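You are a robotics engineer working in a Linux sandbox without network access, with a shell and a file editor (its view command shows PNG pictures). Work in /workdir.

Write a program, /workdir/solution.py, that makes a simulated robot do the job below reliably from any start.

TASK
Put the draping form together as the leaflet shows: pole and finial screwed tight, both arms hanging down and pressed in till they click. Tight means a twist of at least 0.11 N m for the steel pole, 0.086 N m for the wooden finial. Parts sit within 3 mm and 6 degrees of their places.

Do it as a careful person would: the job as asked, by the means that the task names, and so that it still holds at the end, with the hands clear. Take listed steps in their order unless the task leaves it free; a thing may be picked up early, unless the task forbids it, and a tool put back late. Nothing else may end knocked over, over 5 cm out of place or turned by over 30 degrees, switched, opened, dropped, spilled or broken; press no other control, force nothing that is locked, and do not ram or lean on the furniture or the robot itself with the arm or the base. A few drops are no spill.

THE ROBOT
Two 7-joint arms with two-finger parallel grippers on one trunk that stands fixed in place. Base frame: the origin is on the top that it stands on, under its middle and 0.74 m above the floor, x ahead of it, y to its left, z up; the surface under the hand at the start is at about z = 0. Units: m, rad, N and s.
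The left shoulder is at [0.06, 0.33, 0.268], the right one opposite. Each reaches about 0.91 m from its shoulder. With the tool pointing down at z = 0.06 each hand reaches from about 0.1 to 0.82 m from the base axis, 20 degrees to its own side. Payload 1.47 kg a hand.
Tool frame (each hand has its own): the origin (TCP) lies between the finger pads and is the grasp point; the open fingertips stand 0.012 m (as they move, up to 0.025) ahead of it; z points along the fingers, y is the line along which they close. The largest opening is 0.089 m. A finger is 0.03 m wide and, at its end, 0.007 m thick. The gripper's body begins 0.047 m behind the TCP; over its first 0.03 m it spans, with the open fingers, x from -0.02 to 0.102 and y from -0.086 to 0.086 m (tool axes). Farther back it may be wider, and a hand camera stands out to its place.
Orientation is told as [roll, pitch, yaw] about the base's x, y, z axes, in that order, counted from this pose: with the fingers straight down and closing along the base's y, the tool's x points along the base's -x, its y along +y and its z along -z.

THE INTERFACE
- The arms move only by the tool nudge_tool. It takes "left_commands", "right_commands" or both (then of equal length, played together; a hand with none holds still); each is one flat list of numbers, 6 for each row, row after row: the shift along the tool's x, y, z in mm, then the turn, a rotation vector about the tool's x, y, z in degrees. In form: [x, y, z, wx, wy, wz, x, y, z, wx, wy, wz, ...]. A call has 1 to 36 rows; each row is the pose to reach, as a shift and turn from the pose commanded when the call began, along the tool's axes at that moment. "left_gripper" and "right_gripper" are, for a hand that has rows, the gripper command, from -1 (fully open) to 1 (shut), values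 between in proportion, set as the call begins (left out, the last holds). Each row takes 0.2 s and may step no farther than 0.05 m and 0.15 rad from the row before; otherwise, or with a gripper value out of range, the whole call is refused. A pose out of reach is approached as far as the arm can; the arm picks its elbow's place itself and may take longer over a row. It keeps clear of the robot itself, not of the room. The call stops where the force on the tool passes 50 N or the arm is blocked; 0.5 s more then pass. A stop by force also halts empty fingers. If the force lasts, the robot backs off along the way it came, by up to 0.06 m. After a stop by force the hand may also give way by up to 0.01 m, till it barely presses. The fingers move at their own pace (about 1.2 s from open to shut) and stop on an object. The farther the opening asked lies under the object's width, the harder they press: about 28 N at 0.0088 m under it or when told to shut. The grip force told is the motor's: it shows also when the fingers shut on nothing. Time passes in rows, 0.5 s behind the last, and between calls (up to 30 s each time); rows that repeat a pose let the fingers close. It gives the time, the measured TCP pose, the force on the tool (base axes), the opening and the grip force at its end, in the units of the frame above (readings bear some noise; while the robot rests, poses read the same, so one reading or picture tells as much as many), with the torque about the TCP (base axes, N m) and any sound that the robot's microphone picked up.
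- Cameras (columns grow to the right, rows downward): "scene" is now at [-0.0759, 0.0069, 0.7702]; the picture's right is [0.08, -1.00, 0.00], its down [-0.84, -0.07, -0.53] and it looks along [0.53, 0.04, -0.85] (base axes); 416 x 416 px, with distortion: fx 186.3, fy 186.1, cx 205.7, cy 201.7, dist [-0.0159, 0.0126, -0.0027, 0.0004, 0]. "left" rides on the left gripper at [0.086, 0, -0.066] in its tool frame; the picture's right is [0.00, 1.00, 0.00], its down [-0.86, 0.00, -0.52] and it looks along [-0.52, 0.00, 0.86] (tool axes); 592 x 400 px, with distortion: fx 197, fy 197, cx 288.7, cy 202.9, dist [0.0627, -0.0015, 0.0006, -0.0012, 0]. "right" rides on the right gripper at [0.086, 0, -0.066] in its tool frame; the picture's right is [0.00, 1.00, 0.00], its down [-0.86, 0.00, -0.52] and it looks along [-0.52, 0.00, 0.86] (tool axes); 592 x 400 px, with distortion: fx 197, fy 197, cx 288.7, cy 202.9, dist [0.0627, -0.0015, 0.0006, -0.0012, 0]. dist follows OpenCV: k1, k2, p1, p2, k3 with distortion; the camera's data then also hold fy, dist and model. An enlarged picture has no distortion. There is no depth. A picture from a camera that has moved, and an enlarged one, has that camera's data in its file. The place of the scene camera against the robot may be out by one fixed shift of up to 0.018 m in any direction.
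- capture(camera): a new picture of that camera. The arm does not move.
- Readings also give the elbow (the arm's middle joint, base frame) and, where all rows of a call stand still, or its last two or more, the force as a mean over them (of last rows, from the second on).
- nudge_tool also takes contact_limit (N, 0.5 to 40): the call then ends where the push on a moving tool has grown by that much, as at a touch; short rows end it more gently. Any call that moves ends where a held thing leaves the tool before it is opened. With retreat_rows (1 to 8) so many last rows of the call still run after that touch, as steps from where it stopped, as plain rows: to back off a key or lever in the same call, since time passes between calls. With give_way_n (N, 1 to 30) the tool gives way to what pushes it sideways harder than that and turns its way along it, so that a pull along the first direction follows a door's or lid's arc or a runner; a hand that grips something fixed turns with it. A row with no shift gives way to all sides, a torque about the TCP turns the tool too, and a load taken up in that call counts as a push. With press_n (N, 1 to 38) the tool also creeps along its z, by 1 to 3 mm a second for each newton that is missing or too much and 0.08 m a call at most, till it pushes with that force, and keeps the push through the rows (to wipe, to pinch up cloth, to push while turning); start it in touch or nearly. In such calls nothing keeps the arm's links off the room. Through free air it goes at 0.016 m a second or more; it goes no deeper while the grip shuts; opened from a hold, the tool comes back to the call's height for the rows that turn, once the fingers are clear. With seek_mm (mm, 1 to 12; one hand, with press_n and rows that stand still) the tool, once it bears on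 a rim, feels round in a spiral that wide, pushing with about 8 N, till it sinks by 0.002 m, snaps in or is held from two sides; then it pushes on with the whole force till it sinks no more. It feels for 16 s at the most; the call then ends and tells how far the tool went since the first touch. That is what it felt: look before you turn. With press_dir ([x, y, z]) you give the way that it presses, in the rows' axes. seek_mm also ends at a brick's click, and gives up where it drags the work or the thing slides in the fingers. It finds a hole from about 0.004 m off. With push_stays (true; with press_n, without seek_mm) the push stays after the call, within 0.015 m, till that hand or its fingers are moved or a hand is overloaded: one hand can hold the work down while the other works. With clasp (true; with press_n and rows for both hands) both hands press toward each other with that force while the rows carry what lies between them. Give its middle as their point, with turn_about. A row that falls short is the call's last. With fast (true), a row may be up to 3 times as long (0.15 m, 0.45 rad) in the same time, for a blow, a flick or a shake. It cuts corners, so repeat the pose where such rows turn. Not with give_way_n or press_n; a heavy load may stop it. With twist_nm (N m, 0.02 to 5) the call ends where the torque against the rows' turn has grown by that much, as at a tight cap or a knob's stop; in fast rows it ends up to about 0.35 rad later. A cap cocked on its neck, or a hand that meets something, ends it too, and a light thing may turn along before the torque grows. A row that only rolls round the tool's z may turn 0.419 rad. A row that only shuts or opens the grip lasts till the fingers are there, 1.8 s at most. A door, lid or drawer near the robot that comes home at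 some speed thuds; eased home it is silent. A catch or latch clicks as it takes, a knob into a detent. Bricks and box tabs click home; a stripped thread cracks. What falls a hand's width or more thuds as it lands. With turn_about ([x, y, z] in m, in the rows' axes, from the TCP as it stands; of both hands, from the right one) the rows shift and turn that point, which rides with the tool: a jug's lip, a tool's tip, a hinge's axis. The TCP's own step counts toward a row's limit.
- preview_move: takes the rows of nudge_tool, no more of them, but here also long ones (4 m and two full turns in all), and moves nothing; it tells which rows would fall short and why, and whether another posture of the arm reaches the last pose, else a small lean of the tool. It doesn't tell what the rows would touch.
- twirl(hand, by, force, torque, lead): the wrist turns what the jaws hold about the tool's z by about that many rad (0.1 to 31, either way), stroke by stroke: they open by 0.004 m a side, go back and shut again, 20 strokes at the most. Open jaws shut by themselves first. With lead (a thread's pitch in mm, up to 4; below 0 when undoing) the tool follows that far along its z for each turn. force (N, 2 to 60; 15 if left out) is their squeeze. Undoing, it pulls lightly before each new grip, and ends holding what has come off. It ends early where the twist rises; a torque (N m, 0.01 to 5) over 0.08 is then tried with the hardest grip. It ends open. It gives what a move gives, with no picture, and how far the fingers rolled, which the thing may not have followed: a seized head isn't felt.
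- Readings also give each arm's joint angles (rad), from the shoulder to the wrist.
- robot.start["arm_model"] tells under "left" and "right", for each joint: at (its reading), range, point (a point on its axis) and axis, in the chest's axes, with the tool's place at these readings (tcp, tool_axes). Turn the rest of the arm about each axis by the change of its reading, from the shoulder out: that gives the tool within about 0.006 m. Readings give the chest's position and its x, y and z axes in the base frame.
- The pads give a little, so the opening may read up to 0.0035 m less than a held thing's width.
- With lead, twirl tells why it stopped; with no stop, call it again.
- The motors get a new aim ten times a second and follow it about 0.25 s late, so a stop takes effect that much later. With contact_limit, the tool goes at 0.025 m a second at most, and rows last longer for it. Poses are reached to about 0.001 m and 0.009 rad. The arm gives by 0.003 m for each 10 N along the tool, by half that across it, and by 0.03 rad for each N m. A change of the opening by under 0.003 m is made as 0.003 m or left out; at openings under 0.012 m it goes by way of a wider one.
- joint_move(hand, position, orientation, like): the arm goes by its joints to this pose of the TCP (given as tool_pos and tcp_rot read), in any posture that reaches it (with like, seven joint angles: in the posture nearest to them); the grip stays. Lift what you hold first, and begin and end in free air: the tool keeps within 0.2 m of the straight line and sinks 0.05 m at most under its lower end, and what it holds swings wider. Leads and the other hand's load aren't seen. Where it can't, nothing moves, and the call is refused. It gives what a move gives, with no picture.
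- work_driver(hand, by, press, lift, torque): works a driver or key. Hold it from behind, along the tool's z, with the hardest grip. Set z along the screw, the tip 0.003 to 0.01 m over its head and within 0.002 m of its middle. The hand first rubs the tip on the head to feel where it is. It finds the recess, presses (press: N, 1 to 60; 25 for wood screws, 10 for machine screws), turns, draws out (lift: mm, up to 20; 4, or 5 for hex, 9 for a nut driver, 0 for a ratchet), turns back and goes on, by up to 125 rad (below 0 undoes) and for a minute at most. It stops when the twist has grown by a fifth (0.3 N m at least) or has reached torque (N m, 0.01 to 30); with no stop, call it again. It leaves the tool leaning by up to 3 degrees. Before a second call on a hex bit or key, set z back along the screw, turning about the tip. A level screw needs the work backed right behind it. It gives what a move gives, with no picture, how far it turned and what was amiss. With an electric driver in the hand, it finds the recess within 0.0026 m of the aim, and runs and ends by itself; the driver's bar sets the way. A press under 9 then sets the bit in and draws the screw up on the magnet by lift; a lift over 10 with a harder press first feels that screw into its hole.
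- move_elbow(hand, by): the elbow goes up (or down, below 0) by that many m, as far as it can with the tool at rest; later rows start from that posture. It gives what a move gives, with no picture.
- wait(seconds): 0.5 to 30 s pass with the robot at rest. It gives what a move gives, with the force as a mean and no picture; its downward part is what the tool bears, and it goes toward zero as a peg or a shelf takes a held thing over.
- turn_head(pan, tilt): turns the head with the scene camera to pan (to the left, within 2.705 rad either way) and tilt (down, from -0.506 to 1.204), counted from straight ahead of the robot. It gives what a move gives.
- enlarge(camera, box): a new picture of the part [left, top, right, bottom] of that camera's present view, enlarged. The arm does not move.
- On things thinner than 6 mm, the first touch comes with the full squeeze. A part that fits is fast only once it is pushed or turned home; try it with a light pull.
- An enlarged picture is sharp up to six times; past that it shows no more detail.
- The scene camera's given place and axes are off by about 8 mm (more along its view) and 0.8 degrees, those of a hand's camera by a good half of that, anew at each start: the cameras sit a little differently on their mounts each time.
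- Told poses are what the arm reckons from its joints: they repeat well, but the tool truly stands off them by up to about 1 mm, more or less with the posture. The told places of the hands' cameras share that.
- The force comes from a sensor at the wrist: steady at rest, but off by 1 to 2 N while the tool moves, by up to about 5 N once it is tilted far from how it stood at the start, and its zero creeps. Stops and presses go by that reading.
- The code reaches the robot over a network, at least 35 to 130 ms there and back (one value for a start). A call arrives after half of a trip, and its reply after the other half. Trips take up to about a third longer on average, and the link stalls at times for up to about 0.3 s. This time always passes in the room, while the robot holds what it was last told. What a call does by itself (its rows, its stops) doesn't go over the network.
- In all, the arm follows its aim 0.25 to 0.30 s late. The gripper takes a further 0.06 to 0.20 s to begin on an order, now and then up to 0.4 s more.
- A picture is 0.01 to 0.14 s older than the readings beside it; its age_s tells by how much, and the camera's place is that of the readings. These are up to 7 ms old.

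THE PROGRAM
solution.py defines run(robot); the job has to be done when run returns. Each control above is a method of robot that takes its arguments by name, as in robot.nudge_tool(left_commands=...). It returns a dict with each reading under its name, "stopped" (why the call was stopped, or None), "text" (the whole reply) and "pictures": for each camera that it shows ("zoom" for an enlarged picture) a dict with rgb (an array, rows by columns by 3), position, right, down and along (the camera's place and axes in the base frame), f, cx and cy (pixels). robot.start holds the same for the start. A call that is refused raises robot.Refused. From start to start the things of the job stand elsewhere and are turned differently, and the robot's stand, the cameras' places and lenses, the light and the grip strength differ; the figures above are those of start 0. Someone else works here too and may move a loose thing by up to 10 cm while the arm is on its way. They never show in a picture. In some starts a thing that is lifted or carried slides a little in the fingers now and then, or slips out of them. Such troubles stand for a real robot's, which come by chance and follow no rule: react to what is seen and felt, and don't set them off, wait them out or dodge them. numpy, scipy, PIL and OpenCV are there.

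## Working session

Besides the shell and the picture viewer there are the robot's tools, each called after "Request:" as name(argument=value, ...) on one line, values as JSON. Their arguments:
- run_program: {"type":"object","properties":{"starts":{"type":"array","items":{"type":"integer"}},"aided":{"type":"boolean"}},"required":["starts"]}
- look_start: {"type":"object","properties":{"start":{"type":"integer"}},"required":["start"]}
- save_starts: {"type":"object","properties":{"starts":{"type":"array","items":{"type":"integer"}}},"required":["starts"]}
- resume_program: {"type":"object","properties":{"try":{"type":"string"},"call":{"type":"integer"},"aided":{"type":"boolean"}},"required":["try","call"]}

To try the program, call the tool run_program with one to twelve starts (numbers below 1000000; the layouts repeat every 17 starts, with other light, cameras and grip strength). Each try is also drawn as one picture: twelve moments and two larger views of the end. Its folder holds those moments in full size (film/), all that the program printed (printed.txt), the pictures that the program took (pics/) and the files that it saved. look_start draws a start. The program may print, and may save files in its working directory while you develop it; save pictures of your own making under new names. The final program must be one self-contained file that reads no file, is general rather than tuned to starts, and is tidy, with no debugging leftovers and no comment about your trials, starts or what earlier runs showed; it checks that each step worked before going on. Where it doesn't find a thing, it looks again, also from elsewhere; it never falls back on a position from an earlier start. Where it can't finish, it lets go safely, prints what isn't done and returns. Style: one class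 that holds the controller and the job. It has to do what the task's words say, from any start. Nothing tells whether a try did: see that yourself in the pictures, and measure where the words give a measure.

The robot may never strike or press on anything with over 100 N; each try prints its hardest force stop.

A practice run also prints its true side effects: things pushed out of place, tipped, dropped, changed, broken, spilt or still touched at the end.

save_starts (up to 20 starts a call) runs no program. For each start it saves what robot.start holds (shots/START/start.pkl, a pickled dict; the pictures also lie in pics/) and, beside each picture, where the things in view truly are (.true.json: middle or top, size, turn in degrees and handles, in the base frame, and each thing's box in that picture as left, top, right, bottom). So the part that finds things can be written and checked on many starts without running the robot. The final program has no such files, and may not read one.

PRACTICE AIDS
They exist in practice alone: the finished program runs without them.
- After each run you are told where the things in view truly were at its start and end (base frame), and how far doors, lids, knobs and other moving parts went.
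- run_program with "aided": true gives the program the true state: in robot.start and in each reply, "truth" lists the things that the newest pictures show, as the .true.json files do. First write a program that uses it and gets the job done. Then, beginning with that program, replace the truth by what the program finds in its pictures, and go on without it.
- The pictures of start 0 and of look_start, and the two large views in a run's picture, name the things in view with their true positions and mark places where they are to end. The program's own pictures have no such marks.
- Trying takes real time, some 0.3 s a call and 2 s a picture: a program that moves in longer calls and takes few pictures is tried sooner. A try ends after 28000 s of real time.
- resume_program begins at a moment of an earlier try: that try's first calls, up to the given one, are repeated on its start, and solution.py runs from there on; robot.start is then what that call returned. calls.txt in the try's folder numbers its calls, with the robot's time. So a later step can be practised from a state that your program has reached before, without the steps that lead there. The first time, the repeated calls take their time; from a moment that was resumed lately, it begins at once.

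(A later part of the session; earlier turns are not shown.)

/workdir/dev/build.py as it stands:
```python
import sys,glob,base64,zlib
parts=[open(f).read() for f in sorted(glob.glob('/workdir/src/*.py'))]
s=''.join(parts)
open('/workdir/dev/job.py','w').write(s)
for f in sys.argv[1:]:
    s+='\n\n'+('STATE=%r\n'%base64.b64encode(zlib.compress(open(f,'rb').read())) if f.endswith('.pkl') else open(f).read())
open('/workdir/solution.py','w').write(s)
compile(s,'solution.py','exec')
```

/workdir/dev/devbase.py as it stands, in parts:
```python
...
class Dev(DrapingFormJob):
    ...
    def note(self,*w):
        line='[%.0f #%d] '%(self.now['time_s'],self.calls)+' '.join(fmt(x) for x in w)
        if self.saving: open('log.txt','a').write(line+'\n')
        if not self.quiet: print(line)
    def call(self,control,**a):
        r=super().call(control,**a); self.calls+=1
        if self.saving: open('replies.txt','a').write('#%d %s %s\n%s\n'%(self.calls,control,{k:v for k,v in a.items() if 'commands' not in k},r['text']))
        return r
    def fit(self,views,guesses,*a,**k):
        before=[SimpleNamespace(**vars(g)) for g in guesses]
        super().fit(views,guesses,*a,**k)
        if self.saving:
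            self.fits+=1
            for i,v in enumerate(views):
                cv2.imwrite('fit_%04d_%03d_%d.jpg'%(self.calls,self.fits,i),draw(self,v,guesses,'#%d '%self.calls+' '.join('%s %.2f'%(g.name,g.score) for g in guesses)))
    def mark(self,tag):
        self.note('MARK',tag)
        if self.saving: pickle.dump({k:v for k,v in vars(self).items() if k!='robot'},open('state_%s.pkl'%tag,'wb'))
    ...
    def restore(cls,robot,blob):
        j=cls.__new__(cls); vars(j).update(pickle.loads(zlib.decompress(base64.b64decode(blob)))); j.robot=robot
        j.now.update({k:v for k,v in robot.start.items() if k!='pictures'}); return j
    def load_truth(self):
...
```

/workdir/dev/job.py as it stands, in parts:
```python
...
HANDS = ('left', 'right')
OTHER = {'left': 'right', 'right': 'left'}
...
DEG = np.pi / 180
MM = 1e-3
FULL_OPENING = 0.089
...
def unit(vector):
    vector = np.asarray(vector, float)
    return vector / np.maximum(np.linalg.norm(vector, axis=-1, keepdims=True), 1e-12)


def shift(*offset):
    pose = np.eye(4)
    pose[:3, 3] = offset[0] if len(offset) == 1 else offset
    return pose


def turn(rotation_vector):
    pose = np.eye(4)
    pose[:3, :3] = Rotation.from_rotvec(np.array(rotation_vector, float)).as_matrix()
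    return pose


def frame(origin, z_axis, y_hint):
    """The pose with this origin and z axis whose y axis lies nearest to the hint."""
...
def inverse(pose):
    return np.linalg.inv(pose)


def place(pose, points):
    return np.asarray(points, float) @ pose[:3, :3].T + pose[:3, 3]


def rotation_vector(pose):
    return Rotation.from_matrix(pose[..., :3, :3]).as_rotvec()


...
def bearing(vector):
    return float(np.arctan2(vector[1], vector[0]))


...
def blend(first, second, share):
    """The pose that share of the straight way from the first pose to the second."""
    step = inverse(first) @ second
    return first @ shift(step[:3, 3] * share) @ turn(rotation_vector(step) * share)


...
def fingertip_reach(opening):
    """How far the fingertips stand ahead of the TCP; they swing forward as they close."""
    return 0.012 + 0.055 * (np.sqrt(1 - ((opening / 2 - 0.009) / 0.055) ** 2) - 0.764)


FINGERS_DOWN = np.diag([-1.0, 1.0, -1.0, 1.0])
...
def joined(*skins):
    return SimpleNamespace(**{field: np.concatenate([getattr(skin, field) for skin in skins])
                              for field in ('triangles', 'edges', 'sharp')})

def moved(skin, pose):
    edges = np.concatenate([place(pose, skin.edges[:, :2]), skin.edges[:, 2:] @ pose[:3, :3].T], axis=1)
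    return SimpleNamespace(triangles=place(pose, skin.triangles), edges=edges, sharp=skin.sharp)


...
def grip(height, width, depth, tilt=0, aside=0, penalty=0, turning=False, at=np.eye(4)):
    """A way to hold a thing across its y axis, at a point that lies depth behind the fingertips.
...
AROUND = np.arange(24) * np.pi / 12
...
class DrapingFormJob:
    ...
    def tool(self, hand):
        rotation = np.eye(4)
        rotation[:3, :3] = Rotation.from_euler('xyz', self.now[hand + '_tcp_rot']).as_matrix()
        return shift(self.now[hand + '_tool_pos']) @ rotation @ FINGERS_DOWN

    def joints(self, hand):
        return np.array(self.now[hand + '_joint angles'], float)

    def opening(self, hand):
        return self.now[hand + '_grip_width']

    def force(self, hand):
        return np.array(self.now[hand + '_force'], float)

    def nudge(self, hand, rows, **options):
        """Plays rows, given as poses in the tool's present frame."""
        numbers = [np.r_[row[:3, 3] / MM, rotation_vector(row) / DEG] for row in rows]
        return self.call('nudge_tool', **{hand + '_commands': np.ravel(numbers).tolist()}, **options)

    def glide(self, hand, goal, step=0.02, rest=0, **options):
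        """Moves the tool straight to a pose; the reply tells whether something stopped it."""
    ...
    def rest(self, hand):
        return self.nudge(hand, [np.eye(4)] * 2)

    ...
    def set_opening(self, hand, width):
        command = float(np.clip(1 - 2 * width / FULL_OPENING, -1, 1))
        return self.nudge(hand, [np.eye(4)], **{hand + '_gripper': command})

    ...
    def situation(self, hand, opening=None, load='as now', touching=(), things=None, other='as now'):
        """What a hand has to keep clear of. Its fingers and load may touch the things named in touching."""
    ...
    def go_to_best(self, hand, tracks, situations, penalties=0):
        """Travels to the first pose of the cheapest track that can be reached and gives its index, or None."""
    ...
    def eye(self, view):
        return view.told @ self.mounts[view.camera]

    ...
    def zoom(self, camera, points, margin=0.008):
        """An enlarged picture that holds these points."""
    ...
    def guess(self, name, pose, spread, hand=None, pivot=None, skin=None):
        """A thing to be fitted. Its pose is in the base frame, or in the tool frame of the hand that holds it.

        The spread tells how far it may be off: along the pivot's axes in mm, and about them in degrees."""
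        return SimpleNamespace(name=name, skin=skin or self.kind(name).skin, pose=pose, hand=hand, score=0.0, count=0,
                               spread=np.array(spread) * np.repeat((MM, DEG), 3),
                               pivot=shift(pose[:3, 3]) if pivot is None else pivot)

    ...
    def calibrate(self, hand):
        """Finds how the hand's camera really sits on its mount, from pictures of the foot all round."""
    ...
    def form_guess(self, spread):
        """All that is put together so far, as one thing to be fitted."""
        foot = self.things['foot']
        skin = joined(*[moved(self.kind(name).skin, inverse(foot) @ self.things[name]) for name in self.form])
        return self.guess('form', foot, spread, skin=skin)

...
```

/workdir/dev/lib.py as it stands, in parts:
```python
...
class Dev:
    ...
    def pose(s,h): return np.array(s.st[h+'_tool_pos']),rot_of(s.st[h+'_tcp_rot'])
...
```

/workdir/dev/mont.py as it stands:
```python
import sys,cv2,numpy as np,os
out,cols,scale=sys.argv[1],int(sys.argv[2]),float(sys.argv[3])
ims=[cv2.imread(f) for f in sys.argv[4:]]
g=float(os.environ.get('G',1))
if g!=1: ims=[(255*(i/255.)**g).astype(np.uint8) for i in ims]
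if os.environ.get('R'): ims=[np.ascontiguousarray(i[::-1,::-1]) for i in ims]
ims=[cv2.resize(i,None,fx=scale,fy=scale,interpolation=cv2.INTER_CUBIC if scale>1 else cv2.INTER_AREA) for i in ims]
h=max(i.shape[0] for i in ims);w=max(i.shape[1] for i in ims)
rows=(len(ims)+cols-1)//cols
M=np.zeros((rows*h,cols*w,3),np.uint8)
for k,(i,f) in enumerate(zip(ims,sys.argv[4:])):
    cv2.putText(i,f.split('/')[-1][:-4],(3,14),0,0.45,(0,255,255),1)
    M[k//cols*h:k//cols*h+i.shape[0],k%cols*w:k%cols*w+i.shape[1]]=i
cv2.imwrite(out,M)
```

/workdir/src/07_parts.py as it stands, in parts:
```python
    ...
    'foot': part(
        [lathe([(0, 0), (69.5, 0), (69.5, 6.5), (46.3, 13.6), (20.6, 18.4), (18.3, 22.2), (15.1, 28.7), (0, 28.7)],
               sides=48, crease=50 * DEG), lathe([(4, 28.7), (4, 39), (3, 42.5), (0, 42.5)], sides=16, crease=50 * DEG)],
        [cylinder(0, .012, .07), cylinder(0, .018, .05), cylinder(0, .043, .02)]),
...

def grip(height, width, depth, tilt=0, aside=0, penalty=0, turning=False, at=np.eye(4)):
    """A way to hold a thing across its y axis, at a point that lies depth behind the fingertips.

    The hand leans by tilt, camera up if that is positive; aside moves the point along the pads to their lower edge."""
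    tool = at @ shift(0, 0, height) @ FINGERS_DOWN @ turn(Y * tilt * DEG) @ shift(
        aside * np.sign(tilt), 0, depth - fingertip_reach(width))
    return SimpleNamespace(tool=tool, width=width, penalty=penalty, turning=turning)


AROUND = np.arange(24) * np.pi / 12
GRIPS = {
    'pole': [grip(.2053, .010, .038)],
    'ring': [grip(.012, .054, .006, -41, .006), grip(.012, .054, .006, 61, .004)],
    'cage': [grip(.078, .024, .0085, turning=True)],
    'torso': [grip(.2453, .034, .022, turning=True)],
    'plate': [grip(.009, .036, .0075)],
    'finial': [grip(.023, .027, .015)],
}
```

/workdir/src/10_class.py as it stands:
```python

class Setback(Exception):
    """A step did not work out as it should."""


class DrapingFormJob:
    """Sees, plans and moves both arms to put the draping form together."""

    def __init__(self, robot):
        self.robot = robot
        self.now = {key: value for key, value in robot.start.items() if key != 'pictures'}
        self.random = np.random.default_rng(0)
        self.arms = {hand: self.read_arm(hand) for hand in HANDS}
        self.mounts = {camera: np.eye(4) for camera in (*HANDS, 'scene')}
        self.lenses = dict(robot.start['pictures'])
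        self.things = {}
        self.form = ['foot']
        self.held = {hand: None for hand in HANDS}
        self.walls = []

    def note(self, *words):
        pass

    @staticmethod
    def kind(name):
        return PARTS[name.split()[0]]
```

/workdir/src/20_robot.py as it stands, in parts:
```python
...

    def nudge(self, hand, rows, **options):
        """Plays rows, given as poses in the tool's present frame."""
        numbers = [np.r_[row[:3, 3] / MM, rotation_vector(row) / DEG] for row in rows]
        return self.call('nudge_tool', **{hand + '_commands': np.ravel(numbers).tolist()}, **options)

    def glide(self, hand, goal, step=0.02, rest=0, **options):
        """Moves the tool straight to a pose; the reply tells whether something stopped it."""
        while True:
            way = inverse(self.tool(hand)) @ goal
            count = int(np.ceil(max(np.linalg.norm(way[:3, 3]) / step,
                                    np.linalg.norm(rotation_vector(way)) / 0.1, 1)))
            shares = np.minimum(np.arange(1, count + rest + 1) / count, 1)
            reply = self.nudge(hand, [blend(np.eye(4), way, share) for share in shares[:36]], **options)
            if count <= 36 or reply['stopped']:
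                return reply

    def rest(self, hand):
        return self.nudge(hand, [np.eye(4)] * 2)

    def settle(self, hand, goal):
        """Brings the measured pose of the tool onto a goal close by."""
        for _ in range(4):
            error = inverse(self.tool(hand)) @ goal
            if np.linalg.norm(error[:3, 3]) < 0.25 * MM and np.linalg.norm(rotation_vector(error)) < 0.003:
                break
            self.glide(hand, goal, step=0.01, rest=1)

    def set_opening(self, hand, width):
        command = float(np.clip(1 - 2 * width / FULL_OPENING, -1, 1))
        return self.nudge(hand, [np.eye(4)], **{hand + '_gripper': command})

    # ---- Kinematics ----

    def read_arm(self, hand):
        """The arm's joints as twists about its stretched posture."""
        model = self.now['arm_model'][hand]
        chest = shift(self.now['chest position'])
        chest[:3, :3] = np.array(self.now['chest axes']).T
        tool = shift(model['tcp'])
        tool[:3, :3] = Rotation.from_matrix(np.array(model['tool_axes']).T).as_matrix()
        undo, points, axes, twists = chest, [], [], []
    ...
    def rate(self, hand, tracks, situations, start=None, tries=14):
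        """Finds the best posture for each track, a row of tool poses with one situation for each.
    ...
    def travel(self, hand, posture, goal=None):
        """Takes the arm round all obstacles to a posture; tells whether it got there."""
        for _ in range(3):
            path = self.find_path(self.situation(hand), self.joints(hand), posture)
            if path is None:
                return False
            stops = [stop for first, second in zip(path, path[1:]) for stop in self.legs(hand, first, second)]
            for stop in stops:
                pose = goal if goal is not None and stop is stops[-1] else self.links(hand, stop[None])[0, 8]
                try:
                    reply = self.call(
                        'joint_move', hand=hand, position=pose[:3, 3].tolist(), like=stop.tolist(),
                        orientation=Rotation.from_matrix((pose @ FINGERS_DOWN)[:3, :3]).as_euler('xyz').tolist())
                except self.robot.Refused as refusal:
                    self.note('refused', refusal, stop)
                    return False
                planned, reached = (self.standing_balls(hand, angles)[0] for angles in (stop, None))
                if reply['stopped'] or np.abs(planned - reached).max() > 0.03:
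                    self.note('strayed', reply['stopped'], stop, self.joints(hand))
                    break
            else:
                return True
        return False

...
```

Request:
resume_program(try="009_start9", call=96)

```text
start 9: the program ran to its end; ended at 282 s after 25 calls; force stops 0; side effects: none; picture: runs/010_start9/film.png
truly, at the start (base frame, m): cast iron foot middle [0.316, -0.084, 0.022], turned -147.0 degrees; ring pincushion middle [0.362, 0.118, 0.012], turned -50.0 degrees; skirt cage middle [0.248, 0.269, 0.039], turned -77.0 degrees; linen torso middle [0.549, -0.103, 0.131], turned -72.0 degrees; neck plate middle [0.441, 0.003, 0.005], turned 30.0 degrees; steel pole middle [0.136, 0.173, 0.119], turned -47.0 degrees; wooden finial middle [0.287, 0.069, 0.015], turned 72.0 degrees; padded arm middle [0.458, -0.34, 0.016], turned 128.0 degrees; padded arm middle [0.389, -0.255, 0.016], turned 124.0 degrees; draping form leaflet middle [0.514, 0.303, 0.133], turned -69.0 degrees; peg block middle [0.157, 0.151, 0.015], turned -47.0 degrees
truly, at the end (base frame, m): cast iron foot middle [0.32, -0.083, 0.022], turned -151.0 degrees; ring pincushion middle [0.362, 0.118, 0.012], turned -50.0 degrees; skirt cage middle [0.248, 0.269, 0.039], turned -77.0 degrees; linen torso middle [0.549, -0.103, 0.131], turned -72.0 degrees; neck plate middle [0.441, 0.003, 0.005], turned 30.0 degrees; steel pole middle [0.32, -0.083, 0.133], turned -64.0 degrees; wooden finial middle [0.287, 0.069, 0.015], turned 72.0 degrees; padded arm middle [0.458, -0.34, 0.016], turned 128.0 degrees; padded arm middle [0.389, -0.255, 0.016], turned 124.0 degrees; peg block middle [0.157, 0.151, 0.015], turned -47.0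 degrees
[247 #97] back None [319.70 -83.00 219.90] 0.045 [-0.1 0.4 -0.5] [-0.04 -0.02 0] 0.0163 0.1
[248 #98] shut None [319.60 -83.20 219.80] 0.044 [-0.5 0.1 -0.6] [-0.09 0.02 0.02] 0.01 23.8
[250 #99] fwd None [319.10 -82.90 219.80] -0.154 [-0.6 0.7 -0.4] [-0.1 0.06 0.03] 0.01 23.7
[251 #100] fwd None [319.20 -82.50 219.80] -0.358 [-0.60 3.10 0.10] [-0.02 0.02 0.06] 0.0096 24
[252 #101] fwd None [319.30 -82.50 219.80] -0.555 [-0.1 0.9 -0.4] [-0.06 -0.01 0.06] 0.01 23.8
[254 #102] fwd None [319.30 -82.70 219.80] -0.759 [-0.1 0.9 -0.6] [-0.05 -0.01 0.01] 0.01 24.4
[255 #103] fwd None [319.40 -82.60 219.80] -0.953 [0 0.8 -0.5] [-0.05 0 0.09] 0.01 23.6
[257 #104] fwd None [319.50 -82.70 219.80] -1.152 [-0.4 0.8 -0.6] [-0.02 -0.02 0.04] 0.01 23.7
[258 #105] fwd None [319.50 -82.60 219.80] -1.356 [-0.1 0.7 -0.4] [-0.06 0 0.05] 0.0096 23.9
[259 #106] fwd None [320.10 -82.50 219.70] -1.553 [0.2 0.5 -0.4] [-0.05 -0.05 0.08] 0.01 23.9
```

```bash
cd /workdir; python3 dev/mont.py dev/b.png 2 1 $(ls runs/010_start9/pics/*zoom.png | tail -2); cat > dev/e6.py <<'E'
def run(robot):
    j=Dev.restore(robot,STATE); h='left'
    def st(tag,r): j.note(tag,'STOP' if r['stopped'] else '',j.tool(h)[:3,3]/MM,j.joints(h)[6],j.force(h),np.array(r[h+'_torque']),j.opening(h),r[h+'_finger_force'])
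    st('back',j.nudge(h,[turn(-Z*.38*k) for k in range(1,12)]))
    st('shut',j.set_opening(h,0))
    for t in (.06,.08,.1,.12,.14):
        st('fwd %.2f'%t,j.nudge(h,[turn(Z*.05*k) for k in range(1,16)],twist_nm=t))
        st('  back',j.nudge(h,[turn(-Z*.02)]))
    j.set_opening(h,.03)
    j.glide(h,shift(0,0,.07)@j.tool(h)); j.held[h]=None
    j.things['pole']=j.things['foot']@shift(0,0,.03); j.form.append('pole')
    v=j.zoom(h,place(j.things['foot'],[(0,0,0),(0,0,.23)]),.07); F=j.form_guess((4,4,.2,0,0,0)); j.fit([v],[F],(20,14,8,4,2.5))
    j.things['foot']=F.pose; j.things['pole']=F.pose@shift(0,0,.03); j.note(F.pose[:3,3],F.score)
    G=[grip(.008,.025,.006,t,.004) for t in (-45,62,70)]
    tools=[j.things['pole']@turn(Z*a)@g.tool for g in G for a in AROUND]; C=shift(F.pose[:3,3])
    tr=[[shift(0,0,.03)@T@shift(0,0,-.07),T@shift(0,0,-.03),T]+[C@turn(-Z*a)@inverse(C)@T for a in (.4,.8)] for T in tools]
    j.set_opening(h,.045); close=j.situation(h,touching=['pole','foot'])
    i=j.go_to_best(h,tr,[j.situation(h)]+[close]*4); j.note(i)
    j.glide(h,tr[i][1],rest=1); st('at',j.glide(h,tr[i][2],step=.005,rest=1,contact_limit=5)); st('rest',j.rest(h))
    j.mark('collar')
    f0,t0=j.force(h),np.array(j.now[h+'_torque'])
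    st('shut',j.set_opening(h,0))
    for k in range(12):
        T=j.tool(h); r=j.nudge(h,[inverse(T)@C@turn(-Z*a)@inverse(C)@T for a in (.02,.04)])
        f=j.force(h)-f0; t=np.array(r[h+'_torque'])-t0
        j.note(k,r['stopped'],f,t,(t+np.cross(j.tool(h)[:3,3]-C[:3,3],f))[2],bearing(j.tool(h)[:3,1]))
    j.set_opening(h,.045)
E
python3 dev/build.py dev/devbase.py runs/009_start9/state_pole_twirled.pkl dev/e6.py
```

```text
(no output)
```

View /workdir/dev/b.png

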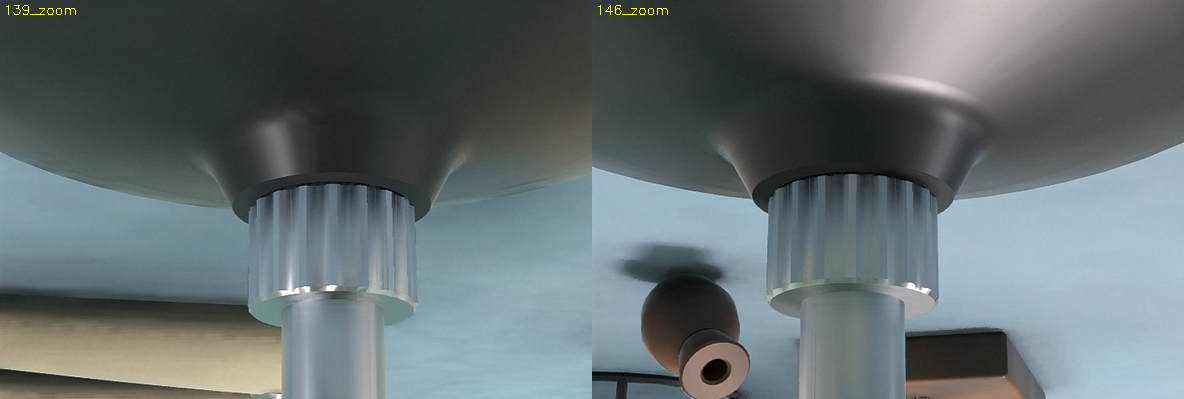

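Request:
resume_program(try="009_start9", call=96)

```text
start 9: the program ran to its end; ended at 295 s after 35 calls; force stops 0; side effects: none; picture: runs/011_start9/film.png
truly, at the start (base frame, m): cast iron foot middle [0.316, -0.084, 0.022], turned -147.0 degrees; ring pincushion middle [0.362, 0.118, 0.012], turned -50.0 degrees; skirt cage middle [0.248, 0.269, 0.039], turned -77.0 degrees; linen torso middle [0.549, -0.103, 0.131], turned -72.0 degrees; neck plate middle [0.441, 0.003, 0.005], turned 30.0 degrees; steel pole middle [0.136, 0.173, 0.119], turned -47.0 degrees; wooden finial middle [0.287, 0.069, 0.015], turned 72.0 degrees; padded arm middle [0.458, -0.34, 0.016], turned 128.0 degrees; padded arm middle [0.389, -0.255, 0.016], turned 124.0 degrees; draping form leaflet middle [0.514, 0.303, 0.133], turned -69.0 degrees; peg block middle [0.157, 0.151, 0.015], turned -47.0 degrees
truly, at the end (base frame, m): cast iron foot middle [0.321, -0.084, 0.022], turned -153.0 degrees; ring pincushion middle [0.362, 0.118, 0.012], turned -50.0 degrees; skirt cage middle [0.248, 0.269, 0.039], turned -77.0 degrees; linen torso middle [0.549, -0.103, 0.131], turned -72.0 degrees; neck plate middle [0.441, 0.003, 0.005], turned 30.0 degrees; steel pole middle [0.321, -0.084, 0.133], turned -77.0 degrees; wooden finial middle [0.287, 0.069, 0.015], turned 72.0 degrees; padded arm middle [0.458, -0.34, 0.016], turned 128.0 degrees; padded arm middle [0.389, -0.255, 0.016], turned 124.0 degrees; peg block middle [0.157, 0.151, 0.015], turned -47.0 degrees; draping form leaflet middle [0.514, 0.303, 0.133], turned -69.0 degrees
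[248 #97] back  [319.60 -82.90 219.70] 1.564 [-0.2 0.2 -0.3] [-0.03 -0.03 0.02] 0.0163 0.1
[249 #98] shut  [319.20 -83.00 219.80] 1.562 [-0.4 0.6 -0.2] [-0.07 -0.03 0.03] 0.01 24
[250 #99] fwd 0.06 STOP [319.20 -82.90 219.80] 1.548 [0 0.5 -0.4] [-0.05 -0.01 -0.04] 0.01 24.4
[251 #100]   back  [319.20 -82.90 219.80] 1.564 [-0.2 0.8 -0.2] [-0.09 -0.04 -0.05] 0.01 24.1
[254 #101] fwd 0.08 STOP [319.20 -82.90 219.80] 1.196 [0 0.5 -0.5] [-0.1 -0.02 -0.04] 0.0096 23.9
[254 #102]   back  [319.10 -82.90 219.80] 1.218 [-0.2 0.5 -0.4] [-0.05 -0.04 -0.05] 0.0096 23.5
[256 #103] fwd 0.10 STOP [319.30 -82.80 219.80] 1.175 [0.2 0.3 -0.4] [-0.05 0 -0.02] 0.0096 24
[256 #104]   back  [319.20 -82.90 219.80] 1.196 [-0.1 0.4 -0.4] [-0.06 -0.01 -0.03] 0.0096 23.8
[261 #105] fwd 0.12  [319.10 -82.60 219.80] 0.452 [-0.1 0.2 -0.6] [-0.06 -0.01 0.07] 0.01 23.4
[262 #106]   back  [319.10 -82.70 219.80] 0.463 [0.1 0.3 -0.5] [-0.05 0 -0.07] 0.01 23.9
[267 #107] fwd 0.14  [319.10 -82.60 219.80] -0.279 [0.3 0.9 -0.4] [-0.08 0.02 0.02] 0.0096 24.5
[268 #108]   back  [319.10 -82.60 219.80] -0.265 [0.3 0.7 -0.5] [-0.08 0.01 -0.1] 0.0096 23.3
[271 #111] [0.3205 -0.083 0] 0.8718
[275 #114] 10
[279 #116] at  [309.50 -83.40 53.90] -0.696 [-0.3 0.6 -0.2] [-0.06 -0.03 -0.06] 0.0451 0.1
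[280 #117] rest  [309.60 -83.40 54.10] -0.696 [-0.3 0.6 -0.2] [-0.05 -0.02 -0.05] 0.0451 0.1
[280 #117] MARK collar
[281 #118] shut  [307.90 -83.70 58.30] -0.702 [-4.10 4.50 9.30] [0.04 -0.01 0.01] 0.0244 23.7
[282 #119] 0 None [-4.30 2.20 9.10] [0.08 0.04 0.21] 0.1816 1.592
[283 #120] 1 None [-4.50 2.30 9.20] [0.11 0.07 0.26] 0.2314 1.559
[284 #121] 2 None [-4.40 2.50 9.20] [0.07 0.08 0.27] 0.2409 1.515
[285 #122] 3 None [-4.50 2.40 9.50] [0.07 0.04 0.27] 0.2449 1.473
[286 #123] 4 None [-4.20 2.70 8.70] [-0.13 0.1 0.28] 0.2526 1.435
[287 #124] 5 None [-3.20 0.90 8.80] [0.07 -0.01 0.33] 0.3251 1.396
[288 #125] 6 None [-3.20 1.10 8.30] [0.01 -0.01 0.37] 0.364 1.363
[289 #126] 7 None [-3.30 0.40 8.10] [-0.07 0 0.27] 0.2738 1.316
[290 #127] 8 None [-3.50 1.70 8.90] [0.05 0.02 0.29] 0.2807 1.274
[291 #128] 9 None [-4.80 2.50 9.20] [0.03 0 0.26] 0.2475 1.237
[292 #129] 10 None [-4.40 2.20 9.90] [0.05 0.05 0.09] 0.08464 1.189
[293 #130] 11 None [-5.00 2.30 9.50] [0.04 -0.07 0.21] 0.2085 1.155
```

```bash
cd /workdir; grep -il -E 'crack|click|sound' runs/011_start9/replies.txt; cat > dev/e6.py <<'E'
def run(robot):
    j=Dev.restore(robot,STATE); h='left'
    def st(tag,r): j.note(tag,r['stopped'],j.tool(h)[:3,3]/MM,j.joints(h)[6],j.force(h),np.array(r[h+'_torque']),j.opening(h),r['text'].split('head pan')[1].split('\n')[1:])
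    for _ in range(5):
        r=j.call('twirl',hand=h,by=5.2,force=60,torque=.07,lead=1.25); st('twirl',r)
        v=j.zoom(h,place(j.things['foot'],[(0,0,0),(0,0,.23)]),.03); P=j.guess('pole',j.things['foot']@shift(0,0,.032),(1,1,2,1,1,0)); F=j.guess('foot',j.things['foot'],(2,2,.2,0,0,0)); j.fit([v],[P,F])
        j.note(P.pose[:3,3]/MM,P.pose[:3,2],F.pose[:3,3]/MM,P.score)
E
python3 dev/build.py dev/devbase.py runs/008_start9/state_pole_touch.pkl dev/e6.py
```

```text
(no output)
```

Request:
resume_program(try="008_start9", call=89)

```text
start 9: the program ran to its end; ended at 227 s after 10 calls; force stops 0; side effects: none; picture: runs/012_start9/film.png
truly, at the start (base frame, m): cast iron foot middle [0.316, -0.084, 0.022], turned -147.0 degrees; ring pincushion middle [0.362, 0.118, 0.012], turned -50.0 degrees; skirt cage middle [0.248, 0.269, 0.039], turned -77.0 degrees; linen torso middle [0.549, -0.103, 0.131], turned -72.0 degrees; neck plate middle [0.441, 0.003, 0.005], turned 30.0 degrees; steel pole middle [0.136, 0.173, 0.119], turned -47.0 degrees; wooden finial middle [0.287, 0.069, 0.015], turned 72.0 degrees; padded arm middle [0.458, -0.34, 0.016], turned 128.0 degrees; padded arm middle [0.389, -0.255, 0.016], turned 124.0 degrees; draping form leaflet middle [0.514, 0.303, 0.133], turned -69.0 degrees; peg block middle [0.157, 0.151, 0.015], turned -47.0 degrees
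truly, at the end (base frame, m): cast iron foot middle [0.316, -0.084, 0.022], turned -147.0 degrees; ring pincushion middle [0.362, 0.118, 0.012], turned -50.0 degrees; skirt cage middle [0.248, 0.269, 0.039], turned -77.0 degrees; linen torso middle [0.549, -0.103, 0.131], turned -72.0 degrees; neck plate middle [0.441, 0.003, 0.005], turned 30.0 degrees; steel pole middle [0.316, -0.084, 0.133], turned -57.0 degrees; wooden finial middle [0.287, 0.069, 0.015], turned 72.0 degrees; padded arm middle [0.458, -0.34, 0.016], turned 128.0 degrees; padded arm middle [0.389, -0.255, 0.016], turned 124.0 degrees; peg block middle [0.157, 0.151, 0.015], turned -47.0 degrees
[128 #90] twirl None [316.10 -83.60 224.60] -2.033 [0.2 0.4 -0.2] [-0.05 0.03 0] 0.0159 ['fingers rolled: 5.201', 'strokes: 3']
[128 #91] [316.91 -83.73 32.61] [-0.0021 -0.0049 1] [316.50 -83.59 -0.01] 0.8871
[158 #92] twirl None [316.50 -83.20 223.20] -0.948 [0.1 0.2 -0.1] [-0.03 0.01 0] 0.0159 ['fingers rolled: 5.201', 'strokes: 3']
[158 #93] [317.05 -83.72 31.79] [0.0004 -0.0055 1] [316.80 -83.85 0.02] 0.9466
[188 #94] twirl None [316.30 -83.60 221.40] 0.131 [0 0.3 -0.3] [-0.04 -0.01 0.01] 0.017 ['fingers rolled: 5.201', 'strokes: 4']
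[188 #95] [317.03 -83.90 30.66] [0.0038 -0.0051 1] [317.18 -84.20 0.00] 0.9353
[214 #96] twirl the twist at the wrist rose to the torque asked for [316.40 -83.70 221.50] 0.284 [0 0.4 -0.6] [-0.06 -0.02 0] 0.0159 ['fingers rolled: 2.845', 'strokes: 4', 'stopped: the twist at the wrist rose to the torque asked for']
[214 #97] [317.08 -83.98 30.23] [0.0038 -0.0041 1] [317.09 -84.12 0.01] 0.947
[227 #98] twirl the twist at the wrist rose to the torque asked for [316.30 -83.70 221.30] 0.253 [0.1 0.4 -0.6] [-0.06 0.01 0] 0.0159 ['fingers rolled: 0.035', 'strokes: 2', 'stopped: the twist at the wrist rose to the torque asked for']
[227 #99] [316.89 -83.84 30.15] [0.0041 -0.004 1] [316.98 -83.97 0.01] 0.9345
```

```bash
cd /workdir; python3 - <<'E'
s=open('src/20_robot.py').read()
i=s.index('    def nudge(self'); k=s.index('    def set_opening')
s=s[:i]+'''    def nudge(self, hand, rows, **options):
        """Plays rows, given as poses in the tool's present frame, and keeps track of where the arm is aimed."""
        numbers = [np.r_[row[:3, 3] / MM, rotation_vector(row) / DEG] for row in rows]
        reply = self.call('nudge_tool', **{hand + '_commands': np.ravel(numbers).tolist()}, **options)
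        self.aim_at(hand, self.aims[hand] @ rows[-1])
        if reply['stopped'] or 'press_n' in options:
            self.aims[hand][:3, 3] = self.tool(hand)[:3, 3]
        return reply

    def aim_at(self, hand, pose):
        error = inverse(pose) @ self.tool(hand)
        near = np.linalg.norm(error[:3, 3]) < 0.03 and np.linalg.norm(rotation_vector(error)) < 0.025
        self.aims[hand] = pose.copy() if near else self.tool(hand)
        if np.linalg.norm(error[:3, 3]) > 0.004:
            self.aims[hand][:3, 3] = self.tool(hand)[:3, 3]

    def glide(self, hand, goal, step=0.02, rest=0, **options):
        """Moves the tool straight to a pose; the reply tells whether something stopped it."""
        way = inverse(self.aims[hand]) @ goal
        count = int(np.ceil(max(np.linalg.norm(way[:3, 3]) / step, np.linalg.norm(rotation_vector(way)) / 0.1, 1)))
        rows = [blend(np.eye(4), way, min(index / count, 1)) for index in range(1, count + rest + 1)]
        while True:
            reply = self.nudge(hand, rows[:36], **options)
            if len(rows) <= 36 or reply['stopped']:
                return reply
            rows = [inverse(rows[35]) @ row for row in rows[36:]]

    def slide(self, hand, offset, **options):
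        """Shifts the tool by an offset in the base frame."""
        return self.glide(hand, shift(offset) @ self.aims[hand], **options)

    def rest(self, hand):
        return self.nudge(hand, [np.eye(4)] * 2)

    def steer(self, hand, point, target, slack=0.5 * MM):
        """Brings a point that rides with the tool onto a target, as nearly as the friction in the joints allows."""
        for share in (1, 0.8, 0.6):
            error = target - place(self.tool(hand), point)
            if np.linalg.norm(error) < slack:
                break
            self.slide(hand, share * error, step=0.01, rest=1)

'''+s[k:]
s=s.replace('''                planned, reached =''','''                self.aim_at(hand, pose)
                planned, reached =''')
open('src/20_robot.py','w').write(s)
s=open('src/10_class.py').read()
s=s.replace('''        self.mounts =''','''        self.aims = {hand: self.tool(hand) for hand in HANDS}
        self.mounts =''')
open('src/10_class.py','w').write(s)
s=open('src/07_parts.py').read()
s=s.replace('(15.1, 28.7), (0, 28.7)]','(15.1, 29.7), (0, 29.7)]').replace('(4, 28.7)','(4, 29.7)')
i=s.index('def grip(')
s=s[:i]+'''AROUND = np.arange(24) * np.pi / 12


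def grip(height, width, depth, tilt=0, aside=0, turns=AROUND, penalty=0, at=np.eye(4)):
    """Ways to hold a thing, from all the sides in turns, at a point that lies depth behind the fingertips.

    The hand leans by tilt, camera up if that is positive; aside moves the point along the pads to their lower edge."""
    tool = shift(0, 0, height) @ FINGERS_DOWN @ turn(Y * tilt * DEG) @ shift(
        aside * np.sign(tilt), 0, depth - fingertip_reach(width))
    return SimpleNamespace(tools=np.array([at @ turn(Z * angle) @ tool for angle in turns]), width=width, penalty=penalty)


GRIPS = {
    'pole': [grip(.2053, .010, .038)],
    'collar': [grip(.0105, .025, .005, tilt, .009) for tilt in (-42, -52, 60, 72)],
    'ring': [grip(.012, .054, .006, -41, .006), grip(.012, .054, .006, 61, .004)],
    'cage': [grip(.0735, .024, .0045, tilt, .008, AROUND[::4]) for tilt in (35, -35, 50)],
    'torso': [grip(.2453, .034, .022)] + [grip(.235, .034, .010, tilt, .004, penalty=1) for tilt in (30, -30)],
    'plate': [grip(.009, .036, .0075)],
    'finial': [grip(.023, .027, .015)],
}

# For each part of the stack: what it sits on and how high, and how far above its seat it meets that part's tip.
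SEATS = {'pole': ('foot', .030, .0125), 'ring': ('pole', .015, .1903), 'cage': ('pole', .0623, .0808),
         'torso': ('pole', .1403, .065), 'plate': ('torso', .2453, .0167), 'finial': ('torso', .2543, .0077)}


'''
open('src/07_parts.py','w').write(s)
E
cat > src/40_handling.py <<'E'
    # ---- Taking and setting down ----

    def park(self, hand):
        """Takes a hand up and out of the way, to its own side."""
        side = 1 if hand == 'left' else -1
        spots = [(.2, side * .56, .5), (.27, side * .5, .5), (.33, side * .42, .52), (.3, side * .33, .56)]
        if min(np.linalg.norm(self.tool(hand)[:3, 3] - spot) for spot in spots) > 0.01:
            tracks = [[shift(spot) @ turn(Z * angle) @ FINGERS_DOWN] for spot in spots for angle in AROUND[::3]]
            self.go_to_best(hand, tracks, [self.situation(hand)], np.repeat(np.arange(len(spots)), len(AROUND[::3])))

    @staticmethod
    def opening_for(width):
        return min(width + 0.022, FULL_OPENING)

    def descents(self, hand, tools, top, touching, **changes):
        """Tracks that come straight down to these tool poses from a height, and their situations."""
        heights = np.linspace(top, 0, int(top / 0.05) + 2)
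        close = self.situation(hand, touching=(*touching, 'table'), **changes)
        return (np.array([[shift(0, 0, height) @ tool for height in heights] for tool in tools]),
                [self.situation(hand, **changes)] + [close] * (len(heights) - 1))

    def pick_plan(self, hand, name, grip, pose=None, **changes):
        pose = self.things[name] if pose is None else pose
        return self.descents(hand, pose @ grip.tools, 0.075, [name], opening=self.opening_for(grip.width), load=None,
                             things={name: pose}, **changes)

    def seat(self, name):
        """Where a part of the stack belongs."""
        base, height, _ = SEATS[name]
        return self.things[base] @ shift(0, 0, height)

    def seat_plan(self, hand, name, hold, turns=AROUND, **changes):
        """Tracks that lower a part, held at the pose hold in the tool frame, onto its seat."""
        tools = [self.seat(name) @ turn(Z * angle) @ inverse(hold) for angle in turns]
        top = SEATS[name][2] + (0.09 if name == 'cage' else 0.035)
        return self.descents(hand, tools, top, self.form, load=(name, hold), things={name: None}, **changes)

    def choose_grip(self, name):
        """The hand and the grip that can best take a part and bring it to its seat, or None."""
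        best, choice = np.inf, None
        for hand in HANDS:
            for grip in GRIPS[name]:
                cost = grip.penalty + self.rate(hand, *self.pick_plan(hand, name, grip, other=None))[1].min()
                if cost < best:
                    cost += self.rate(hand, *self.seat_plan(
                        hand, name, inverse(grip.tools[0]), AROUND[::2], opening=grip.width, other=None))[1].min()
                self.note('  option', name, hand, cost)
                if cost < best:
                    best, choice = cost, (hand, grip)
        return choice

    def take(self, hand, name, grip):
        """Picks a thing up, after a last look at it."""
        self.park(OTHER[hand])
        self.set_opening(hand, self.opening_for(grip.width))
        index = self.go_to_best(hand, *self.pick_plan(hand, name, grip))
        if index is None:
            raise Setback(f'the {name} is out of reach')
        for height in (0.075, 0.035):
            self.glide(hand, shift(0, 0, height) @ self.things[name] @ grip.tools[index], rest=1)
            self.look_closely(hand, name)
        goal = self.things[name] @ grip.tools[index]
        self.glide(hand, shift(0, 0, 0.03) @ goal)
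        if self.glide(hand, goal, step=0.005, rest=1, contact_limit=6)['stopped']:
            self.glide(hand, shift(0, 0, 0.075) @ goal)
            raise Setback(f'the fingers met something on their way to the {name}')
        self.steer(hand, (0, 0, 0), goal[:3, 3], 0.8 * MM)
        self.set_opening(hand, 0)
        self.note('closed', name, self.opening(hand), self.now[hand + '_finger_force'], self.force(hand), (inverse(goal) @ self.tool(hand))[:3, 3] / MM)
        self.held[hand] = name, inverse(self.tool(hand)) @ self.things[name]
        self.things[name] = None
        self.slide(hand, 0.075 * Z, step=0.01, rest=1)
        self.note('lifted', name, self.opening(hand), self.force(hand))
        self.look_at_load(hand)

    def look_closely(self, hand, name):
        kind, pose = self.kind(name), self.things[name]
        view = self.zoom(hand, place(pose, kind.points), 0.012)
        guess = self.guess(name, pose, (5, 5, .2, 0, 0, 0 if kind.round else 4))
        self.fit([view], [guess], (30, 20, 14, 8, 4, 2.5))
        self.note('close look', name, guess.score, guess.count, (guess.pose - pose)[:3, 3] / MM)
        self.things[name] = guess.pose

    def load_pose(self, hand):
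        return self.tool(hand) @ self.held[hand][1]

    def load_guess(self, hand):
        name, hold = self.held[hand]
        return self.guess(name, hold, (2, .7, 2, .5, 2, .5), hand=hand, pivot=shift(0, 0, .012))

    def look_at_load(self, hand):
        name, hold = self.held[hand]
        load = self.load_guess(hand)
        self.fit([self.zoom(hand, place(self.load_pose(hand), self.kind(name).points))], [load], (20, 14, 8, 4, 2.5))
        self.note('load', name, load.score, load.count, (load.pose - hold)[:3, 3] / MM, rotation_vector(load.pose @ inverse(hold)) / DEG)
        self.held[hand] = name, load.pose

    def form_guess(self, spread):
        """All that is put together so far, as one thing to be fitted."""
        foot = self.things['foot']
        skin = joined(*[moved(self.kind(name).skin, inverse(foot) @ self.things[name]) for name in self.form])
        return self.guess('form', foot, spread, skin=skin)

    def move_form(self, foot):
        change = foot @ inverse(self.things['foot'])
        self.things.update({name: change @ self.things[name] for name in self.form})

    def form_points(self):
        return np.concatenate([place(self.things[name], self.kind(name).points) for name in self.form])

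    def look_at_form(self, hand):
        form = self.form_guess((4, 4, .2, 0, 0, 0))
        self.fit([self.zoom(hand, self.form_points())], [form] + [self.load_guess(hand)] * 0, (20, 14, 8, 4, 2.5))
        self.note('form', form.score, form.count, (form.pose - self.things['foot'])[:3, 3] / MM)
        self.move_form(form.pose)

    def line_up(self, hand, views):
        """Measures the load and the form in the same pictures and brings the load's axis over its seat."""
        name, hold = self.held[hand]
        load, form = self.load_guess(hand), self.form_guess((1.5, 1.5, .3, 0, 0, 0))
        self.fit(views, [load, form])
        self.note('line up', name, load.score, load.count, (load.pose - hold)[:3, 3] / MM, form.score, form.count, (form.pose - self.things['foot'])[:3, 3] / MM)
        self.held[hand] = name, load.pose
        self.move_form(form.pose)

    def gap(self, hand):
        """How high the load is over its seat."""
        return self.load_pose(hand)[2, 3] - self.seat(self.held[hand][0])[2, 3]

    def hover(self, hand, height):
        """Brings the load upright over its seat, at this height."""
        name, hold = self.held[hand]
        target = place(self.seat(name), (0, 0, height))
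        self.glide(hand, frame(target, Z, self.load_pose(hand)[:3, 1]) @ inverse(hold), step=0.01, rest=1)
        mouth = np.array([0, 0, 0.062 if name == 'cage' else 0])
        self.steer(hand, place(hold, mouth), target + mouth)

    def lower(self, hand, low):
        """Lowers the load along its seat's axis till it touches something or is this high over the seat."""
        name, hold = self.held[hand]
        mouth = np.array([0, 0, 0.062 if name == 'cage' else 0])
        for height in np.linspace(self.gap(hand), low, int((self.gap(hand) - low) / 0.04) + 2)[1:]:
            way = place(self.seat(name), mouth + height * Z) - place(self.load_pose(hand), mouth)
            way[:2] *= 0.7
            if self.slide(hand, way, step=0.004, rest=1, contact_limit=4)['stopped']:
                break
        self.note('lowered', name, self.gap(hand) / MM, self.force(hand), np.array(self.now[hand + '_torque']), (self.load_pose(hand) - self.seat(name))[:2, 3] / MM)

    def let_go(self, hand, width, rise):
        name = self.held[hand][0]
        self.things[name], self.held[hand] = self.load_pose(hand), None
        self.set_opening(hand, self.opening_for(width))
        self.slide(hand, rise * Z)

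E
cat > src/60_job.py <<'E'
    # ---- The job ----

    def bring(self, name):
        """Takes a part of the stack and lowers it onto its seat; gives the hand, which still holds it."""
        choice = self.choose_grip(name)
        if choice is None:
            raise Setback(f'the {name} is out of reach')
        hand, grip = choice
        self.take(hand, name, grip)
        self.mark(name + '_taken')
        tracks, situations = self.seat_plan(hand, name, self.held[hand][1])
        if self.go_to_best(hand, tracks, situations) is None:
            raise Setback(f'the {name} cannot be brought to its seat')
        entry = SEATS[name][2]
        for height in (self.gap(hand), entry + 0.008):
            self.hover(hand, height)
            tip = place(self.seat(name), (0, 0, entry + (0.062 if name == 'cage' else 0)))
            views = [self.zoom(hand, self.form_points()), self.zoom(hand, [tip, self.load_pose(hand)[:3, 3]], 0.03)]
            self.line_up(hand, views)
        self.hover(hand, entry + 0.005)
        self.mark(name + '_over')
        self.lower(hand, -0.002)
        return hand, grip

    def stack(self, name):
        hand, grip = self.bring(name)
        self.let_go(hand, grip.width, SEATS[name][2] + 0.03 if name in ('ring', 'cage') else 0.07)
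        self.things[name] = frame(self.seat(name)[:3, 3], Z, self.things[name][:3, 1])
        self.form.append(name)

    def screw_pole(self):
        hand, grip = self.bring('pole')
        for _ in range(2):
            reply = self.call('twirl', hand=hand, by=31, force=60, torque=0.07, lead=1.25)
            self.note('twirl', reply['stopped'], reply['fingers rolled'])
            if reply['stopped']:
                break
        self.aims[hand] = self.tool(hand)
        self.let_go(hand, grip.width, 0.07)
        self.things['pole'] = self.seat('pole')
        self.form.append('pole')
        self.look_at_form(hand)
        self.mark('pole_on')
        self.tighten_pole(hand)

    def tighten_pole(self, hand):
        """Takes the pole by its collar and swings the hand round it till the twist is well over what is asked."""
        axis = shift(self.things['pole'][:3, 3])
        swings = [axis @ turn(-Z * angle) @ inverse(axis) for angle in (0, 0.3, 0.6)]
        grasps = np.concatenate([self.things['pole'] @ grip.tools for grip in GRIPS['collar']])
        away = [unit(grasp[:3, 2] * (-1, -1, 0)) * 0.05 + 0.04 * Z for grasp in grasps]
        tracks = [[shift(back) @ grasp, shift(back / 3) @ grasp] + [swing @ grasp for swing in swings]
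                  + [swings[-1] @ shift(back) @ grasp] for grasp, back in zip(grasps, away)]
        self.set_opening(hand, 0.047)
        index = self.go_to_best(hand, tracks, [self.situation(hand)] + [self.situation(hand, touching=self.form)] * 5)
        if index is None:
            raise Setback('the collar of the pole is out of reach')
        self.glide(hand, tracks[index][1], rest=1)
        before = self.things['foot']
        self.look_at_form(hand)
        axis = shift(self.things['pole'][:3, 3])
        grasp = self.things['foot'] @ inverse(before) @ grasps[index]
        self.glide(hand, grasp, step=0.005, rest=1, contact_limit=6)
        self.steer(hand, (0, 0, 0), grasp[:3, 3])
        twists, unloaded = [0.0, 0.0], self.twist_about(hand, axis[:3, 3])
        self.set_opening(hand, 0)
        while len(twists) < 17 and min(twists[-2:]) < 0.2:
            self.glide(hand, axis @ turn(-Z * 0.04) @ inverse(axis) @ self.aims[hand], rest=1)
            twists.append(self.twist_about(hand, axis[:3, 3]) - unloaded)
        self.note('collar', index, np.array(twists), self.force(hand))
        self.set_opening(hand, 0.047)
        self.slide(hand, unit(self.tool(hand)[:3, 2] * (-1, -1, 0)) * 0.05 + 0.04 * Z)

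    def twist_about(self, hand, point):
        """The torque on the tool about an upright axis through a point."""
        return (self.now[hand + '_torque'] + np.cross(self.tool(hand)[:3, 3] - point, self.force(hand)))[2]
E
cat > dev/e5.py <<'E'
def run(robot):
    j=Dev(robot); j.load_truth()
    for h in HANDS: j.glide(h,shift(0,0,.45-j.tool(h)[2,3])@j.tool(h),step=.04)
    j.park('left'); j.calibrate('right'); j.park('right'); j.calibrate('left')
    j.mark('cal')
    j.screw_pole(); j.mark('pole')
    for n in ('ring','cage','torso','plate'): j.stack(n); j.mark(n)
E
python3 dev/build.py dev/devbase.py dev/e5.py
```

```text
(no output)
```

Request:
run_program(starts=[9], aided=true)

```text
start 9: the program crashed; ended at 210 s after 93 calls; force stops 0; side effects: none; picture: runs/013_start9/film.png
truly, at the start (base frame, m): cast iron foot middle [0.316, -0.084, 0.022], turned -147.0 degrees; ring pincushion middle [0.362, 0.118, 0.012], turned -50.0 degrees; skirt cage middle [0.248, 0.269, 0.039], turned -77.0 degrees; linen torso middle [0.549, -0.103, 0.131], turned -72.0 degrees; neck plate middle [0.441, 0.003, 0.005], turned 30.0 degrees; steel pole middle [0.136, 0.173, 0.119], turned -47.0 degrees; wooden finial middle [0.287, 0.069, 0.015], turned 72.0 degrees; padded arm middle [0.458, -0.34, 0.016], turned 128.0 degrees; padded arm middle [0.389, -0.255, 0.016], turned 124.0 degrees; draping form leaflet middle [0.514, 0.303, 0.133], turned -69.0 degrees; peg block middle [0.157, 0.151, 0.015], turned -47.0 degrees
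truly, at the end (base frame, m): cast iron foot middle [0.316, -0.084, 0.022], turned -147.0 degrees; ring pincushion middle [0.362, 0.118, 0.012], turned -50.0 degrees; skirt cage middle [0.248, 0.269, 0.039], turned -77.0 degrees; linen torso middle [0.549, -0.103, 0.131], turned -72.0 degrees; neck plate middle [0.441, 0.003, 0.005], turned 30.0 degrees; steel pole middle [0.316, -0.084, 0.133], turned -72.0 degrees; wooden finial middle [0.287, 0.069, 0.015], turned 72.0 degrees; padded arm middle [0.458, -0.34, 0.016], turned 128.0 degrees; padded arm middle [0.389, -0.255, 0.016], turned 124.0 degrees; peg block middle [0.157, 0.151, 0.015], turned -46.0 degrees
[39 #31] calibrated right 7 0.9128 [0.3165 -0.0847 -0.0001] [3.17 4.84 2.20] [0.4635 -0.0289 0.4164]
[75 #59] calibrated left 7 0.9166 [0.3168 -0.0839 -0.0001] [-1.73 0.47 -2.36] [-0.3719 0.4182 -0.2209]
[75 #59] MARK cal
[75 #59]   option pole left 4.921
[75 #59]   option pole right 3.48
[88 #66] close look pole 0.9314 216 [1.96 -0.83 -0.03]
[90 #68] close look pole 0.939 211 [-0.2775 -0.0808 -0.004]
[94 #71] closed pole 0.01 24.1 [-0.2 0.1 0.1] [0.0738 0.2104 -0.2952]
[96 #72] lifted pole 0.01 [-0.10 0.10 -1.90]
[96 #73] load pole 0.8907 138 [-0.3747 -0.5277 0.2163] [0.2638 0.0676 -0.0022]
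[96 #73] MARK pole_taken
[100 #78] line up pole 0.9151 295 [0.0847 0.6447 0.3542] 1 490 [-0.13 -1.11 -0.03]
[105 #84] line up pole 0.9336 303 [-0.6442 -0.1112 0.0915] 0.9726 497 [-0.3203 0.262 -0.0637]
[108 #87] MARK pole_over
[109 #88] lowered pole 3.34 [-0.40 -2.90 -1.20] [0.03 -0.1 -0.02] [1.04 -1.20]
[169 #89] twirl None 14.14
[207 #90] twirl the twist at the wrist rose to the torque asked for 4.311
Traceback (most recent call last):
  File "solution.py", line 1185, in run
    j.screw_pole(); j.mark('pole')
    ~~~~~~~~~~~~^^
  File "solution.py", line 1089, in screw_pole
    self.look_at_form(hand)
    ~~~~~~~~~~~~~~~~~^^^^^^
  File "solution.py", line 1006, in look_at_form
    self.fit([self.zoom(hand, self.form_points())], [form] + [self.load_guess(hand)] * 0, (20, 14, 8, 4, 2.5))
                                                              ~~~~~~~~~~~~~~~^^^^^^
  File "solution.py", line 981, in load_guess
    name, hold = self.held[hand]
    ^^^^^^^^^^
TypeError: cannot unpack non-iterable NoneType object
```

```bash
cd /workdir; sed -i 's/\[form\] + \[self.load_guess(hand)\] \* 0/[form]/' src/40_handling.py; cat > dev/e6.py <<'E'
def run(robot):
    j=Dev.restore(robot,STATE); h='right'; j.calls=91
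    j.aims[h]=j.tool(h); j.held[h]=None; j.things['pole']=j.seat('pole'); j.form.append('pole'); j.slide(h,.07*Z); j.look_at_form(h)
    j.tighten_pole(h); j.mark('pole')
    for n in ('ring','cage','torso','plate'): j.stack(n); j.mark(n)
E
python3 dev/build.py dev/devbase.py runs/013_start9/state_pole_over.pkl dev/e6.py
```

```text
(no output)
```

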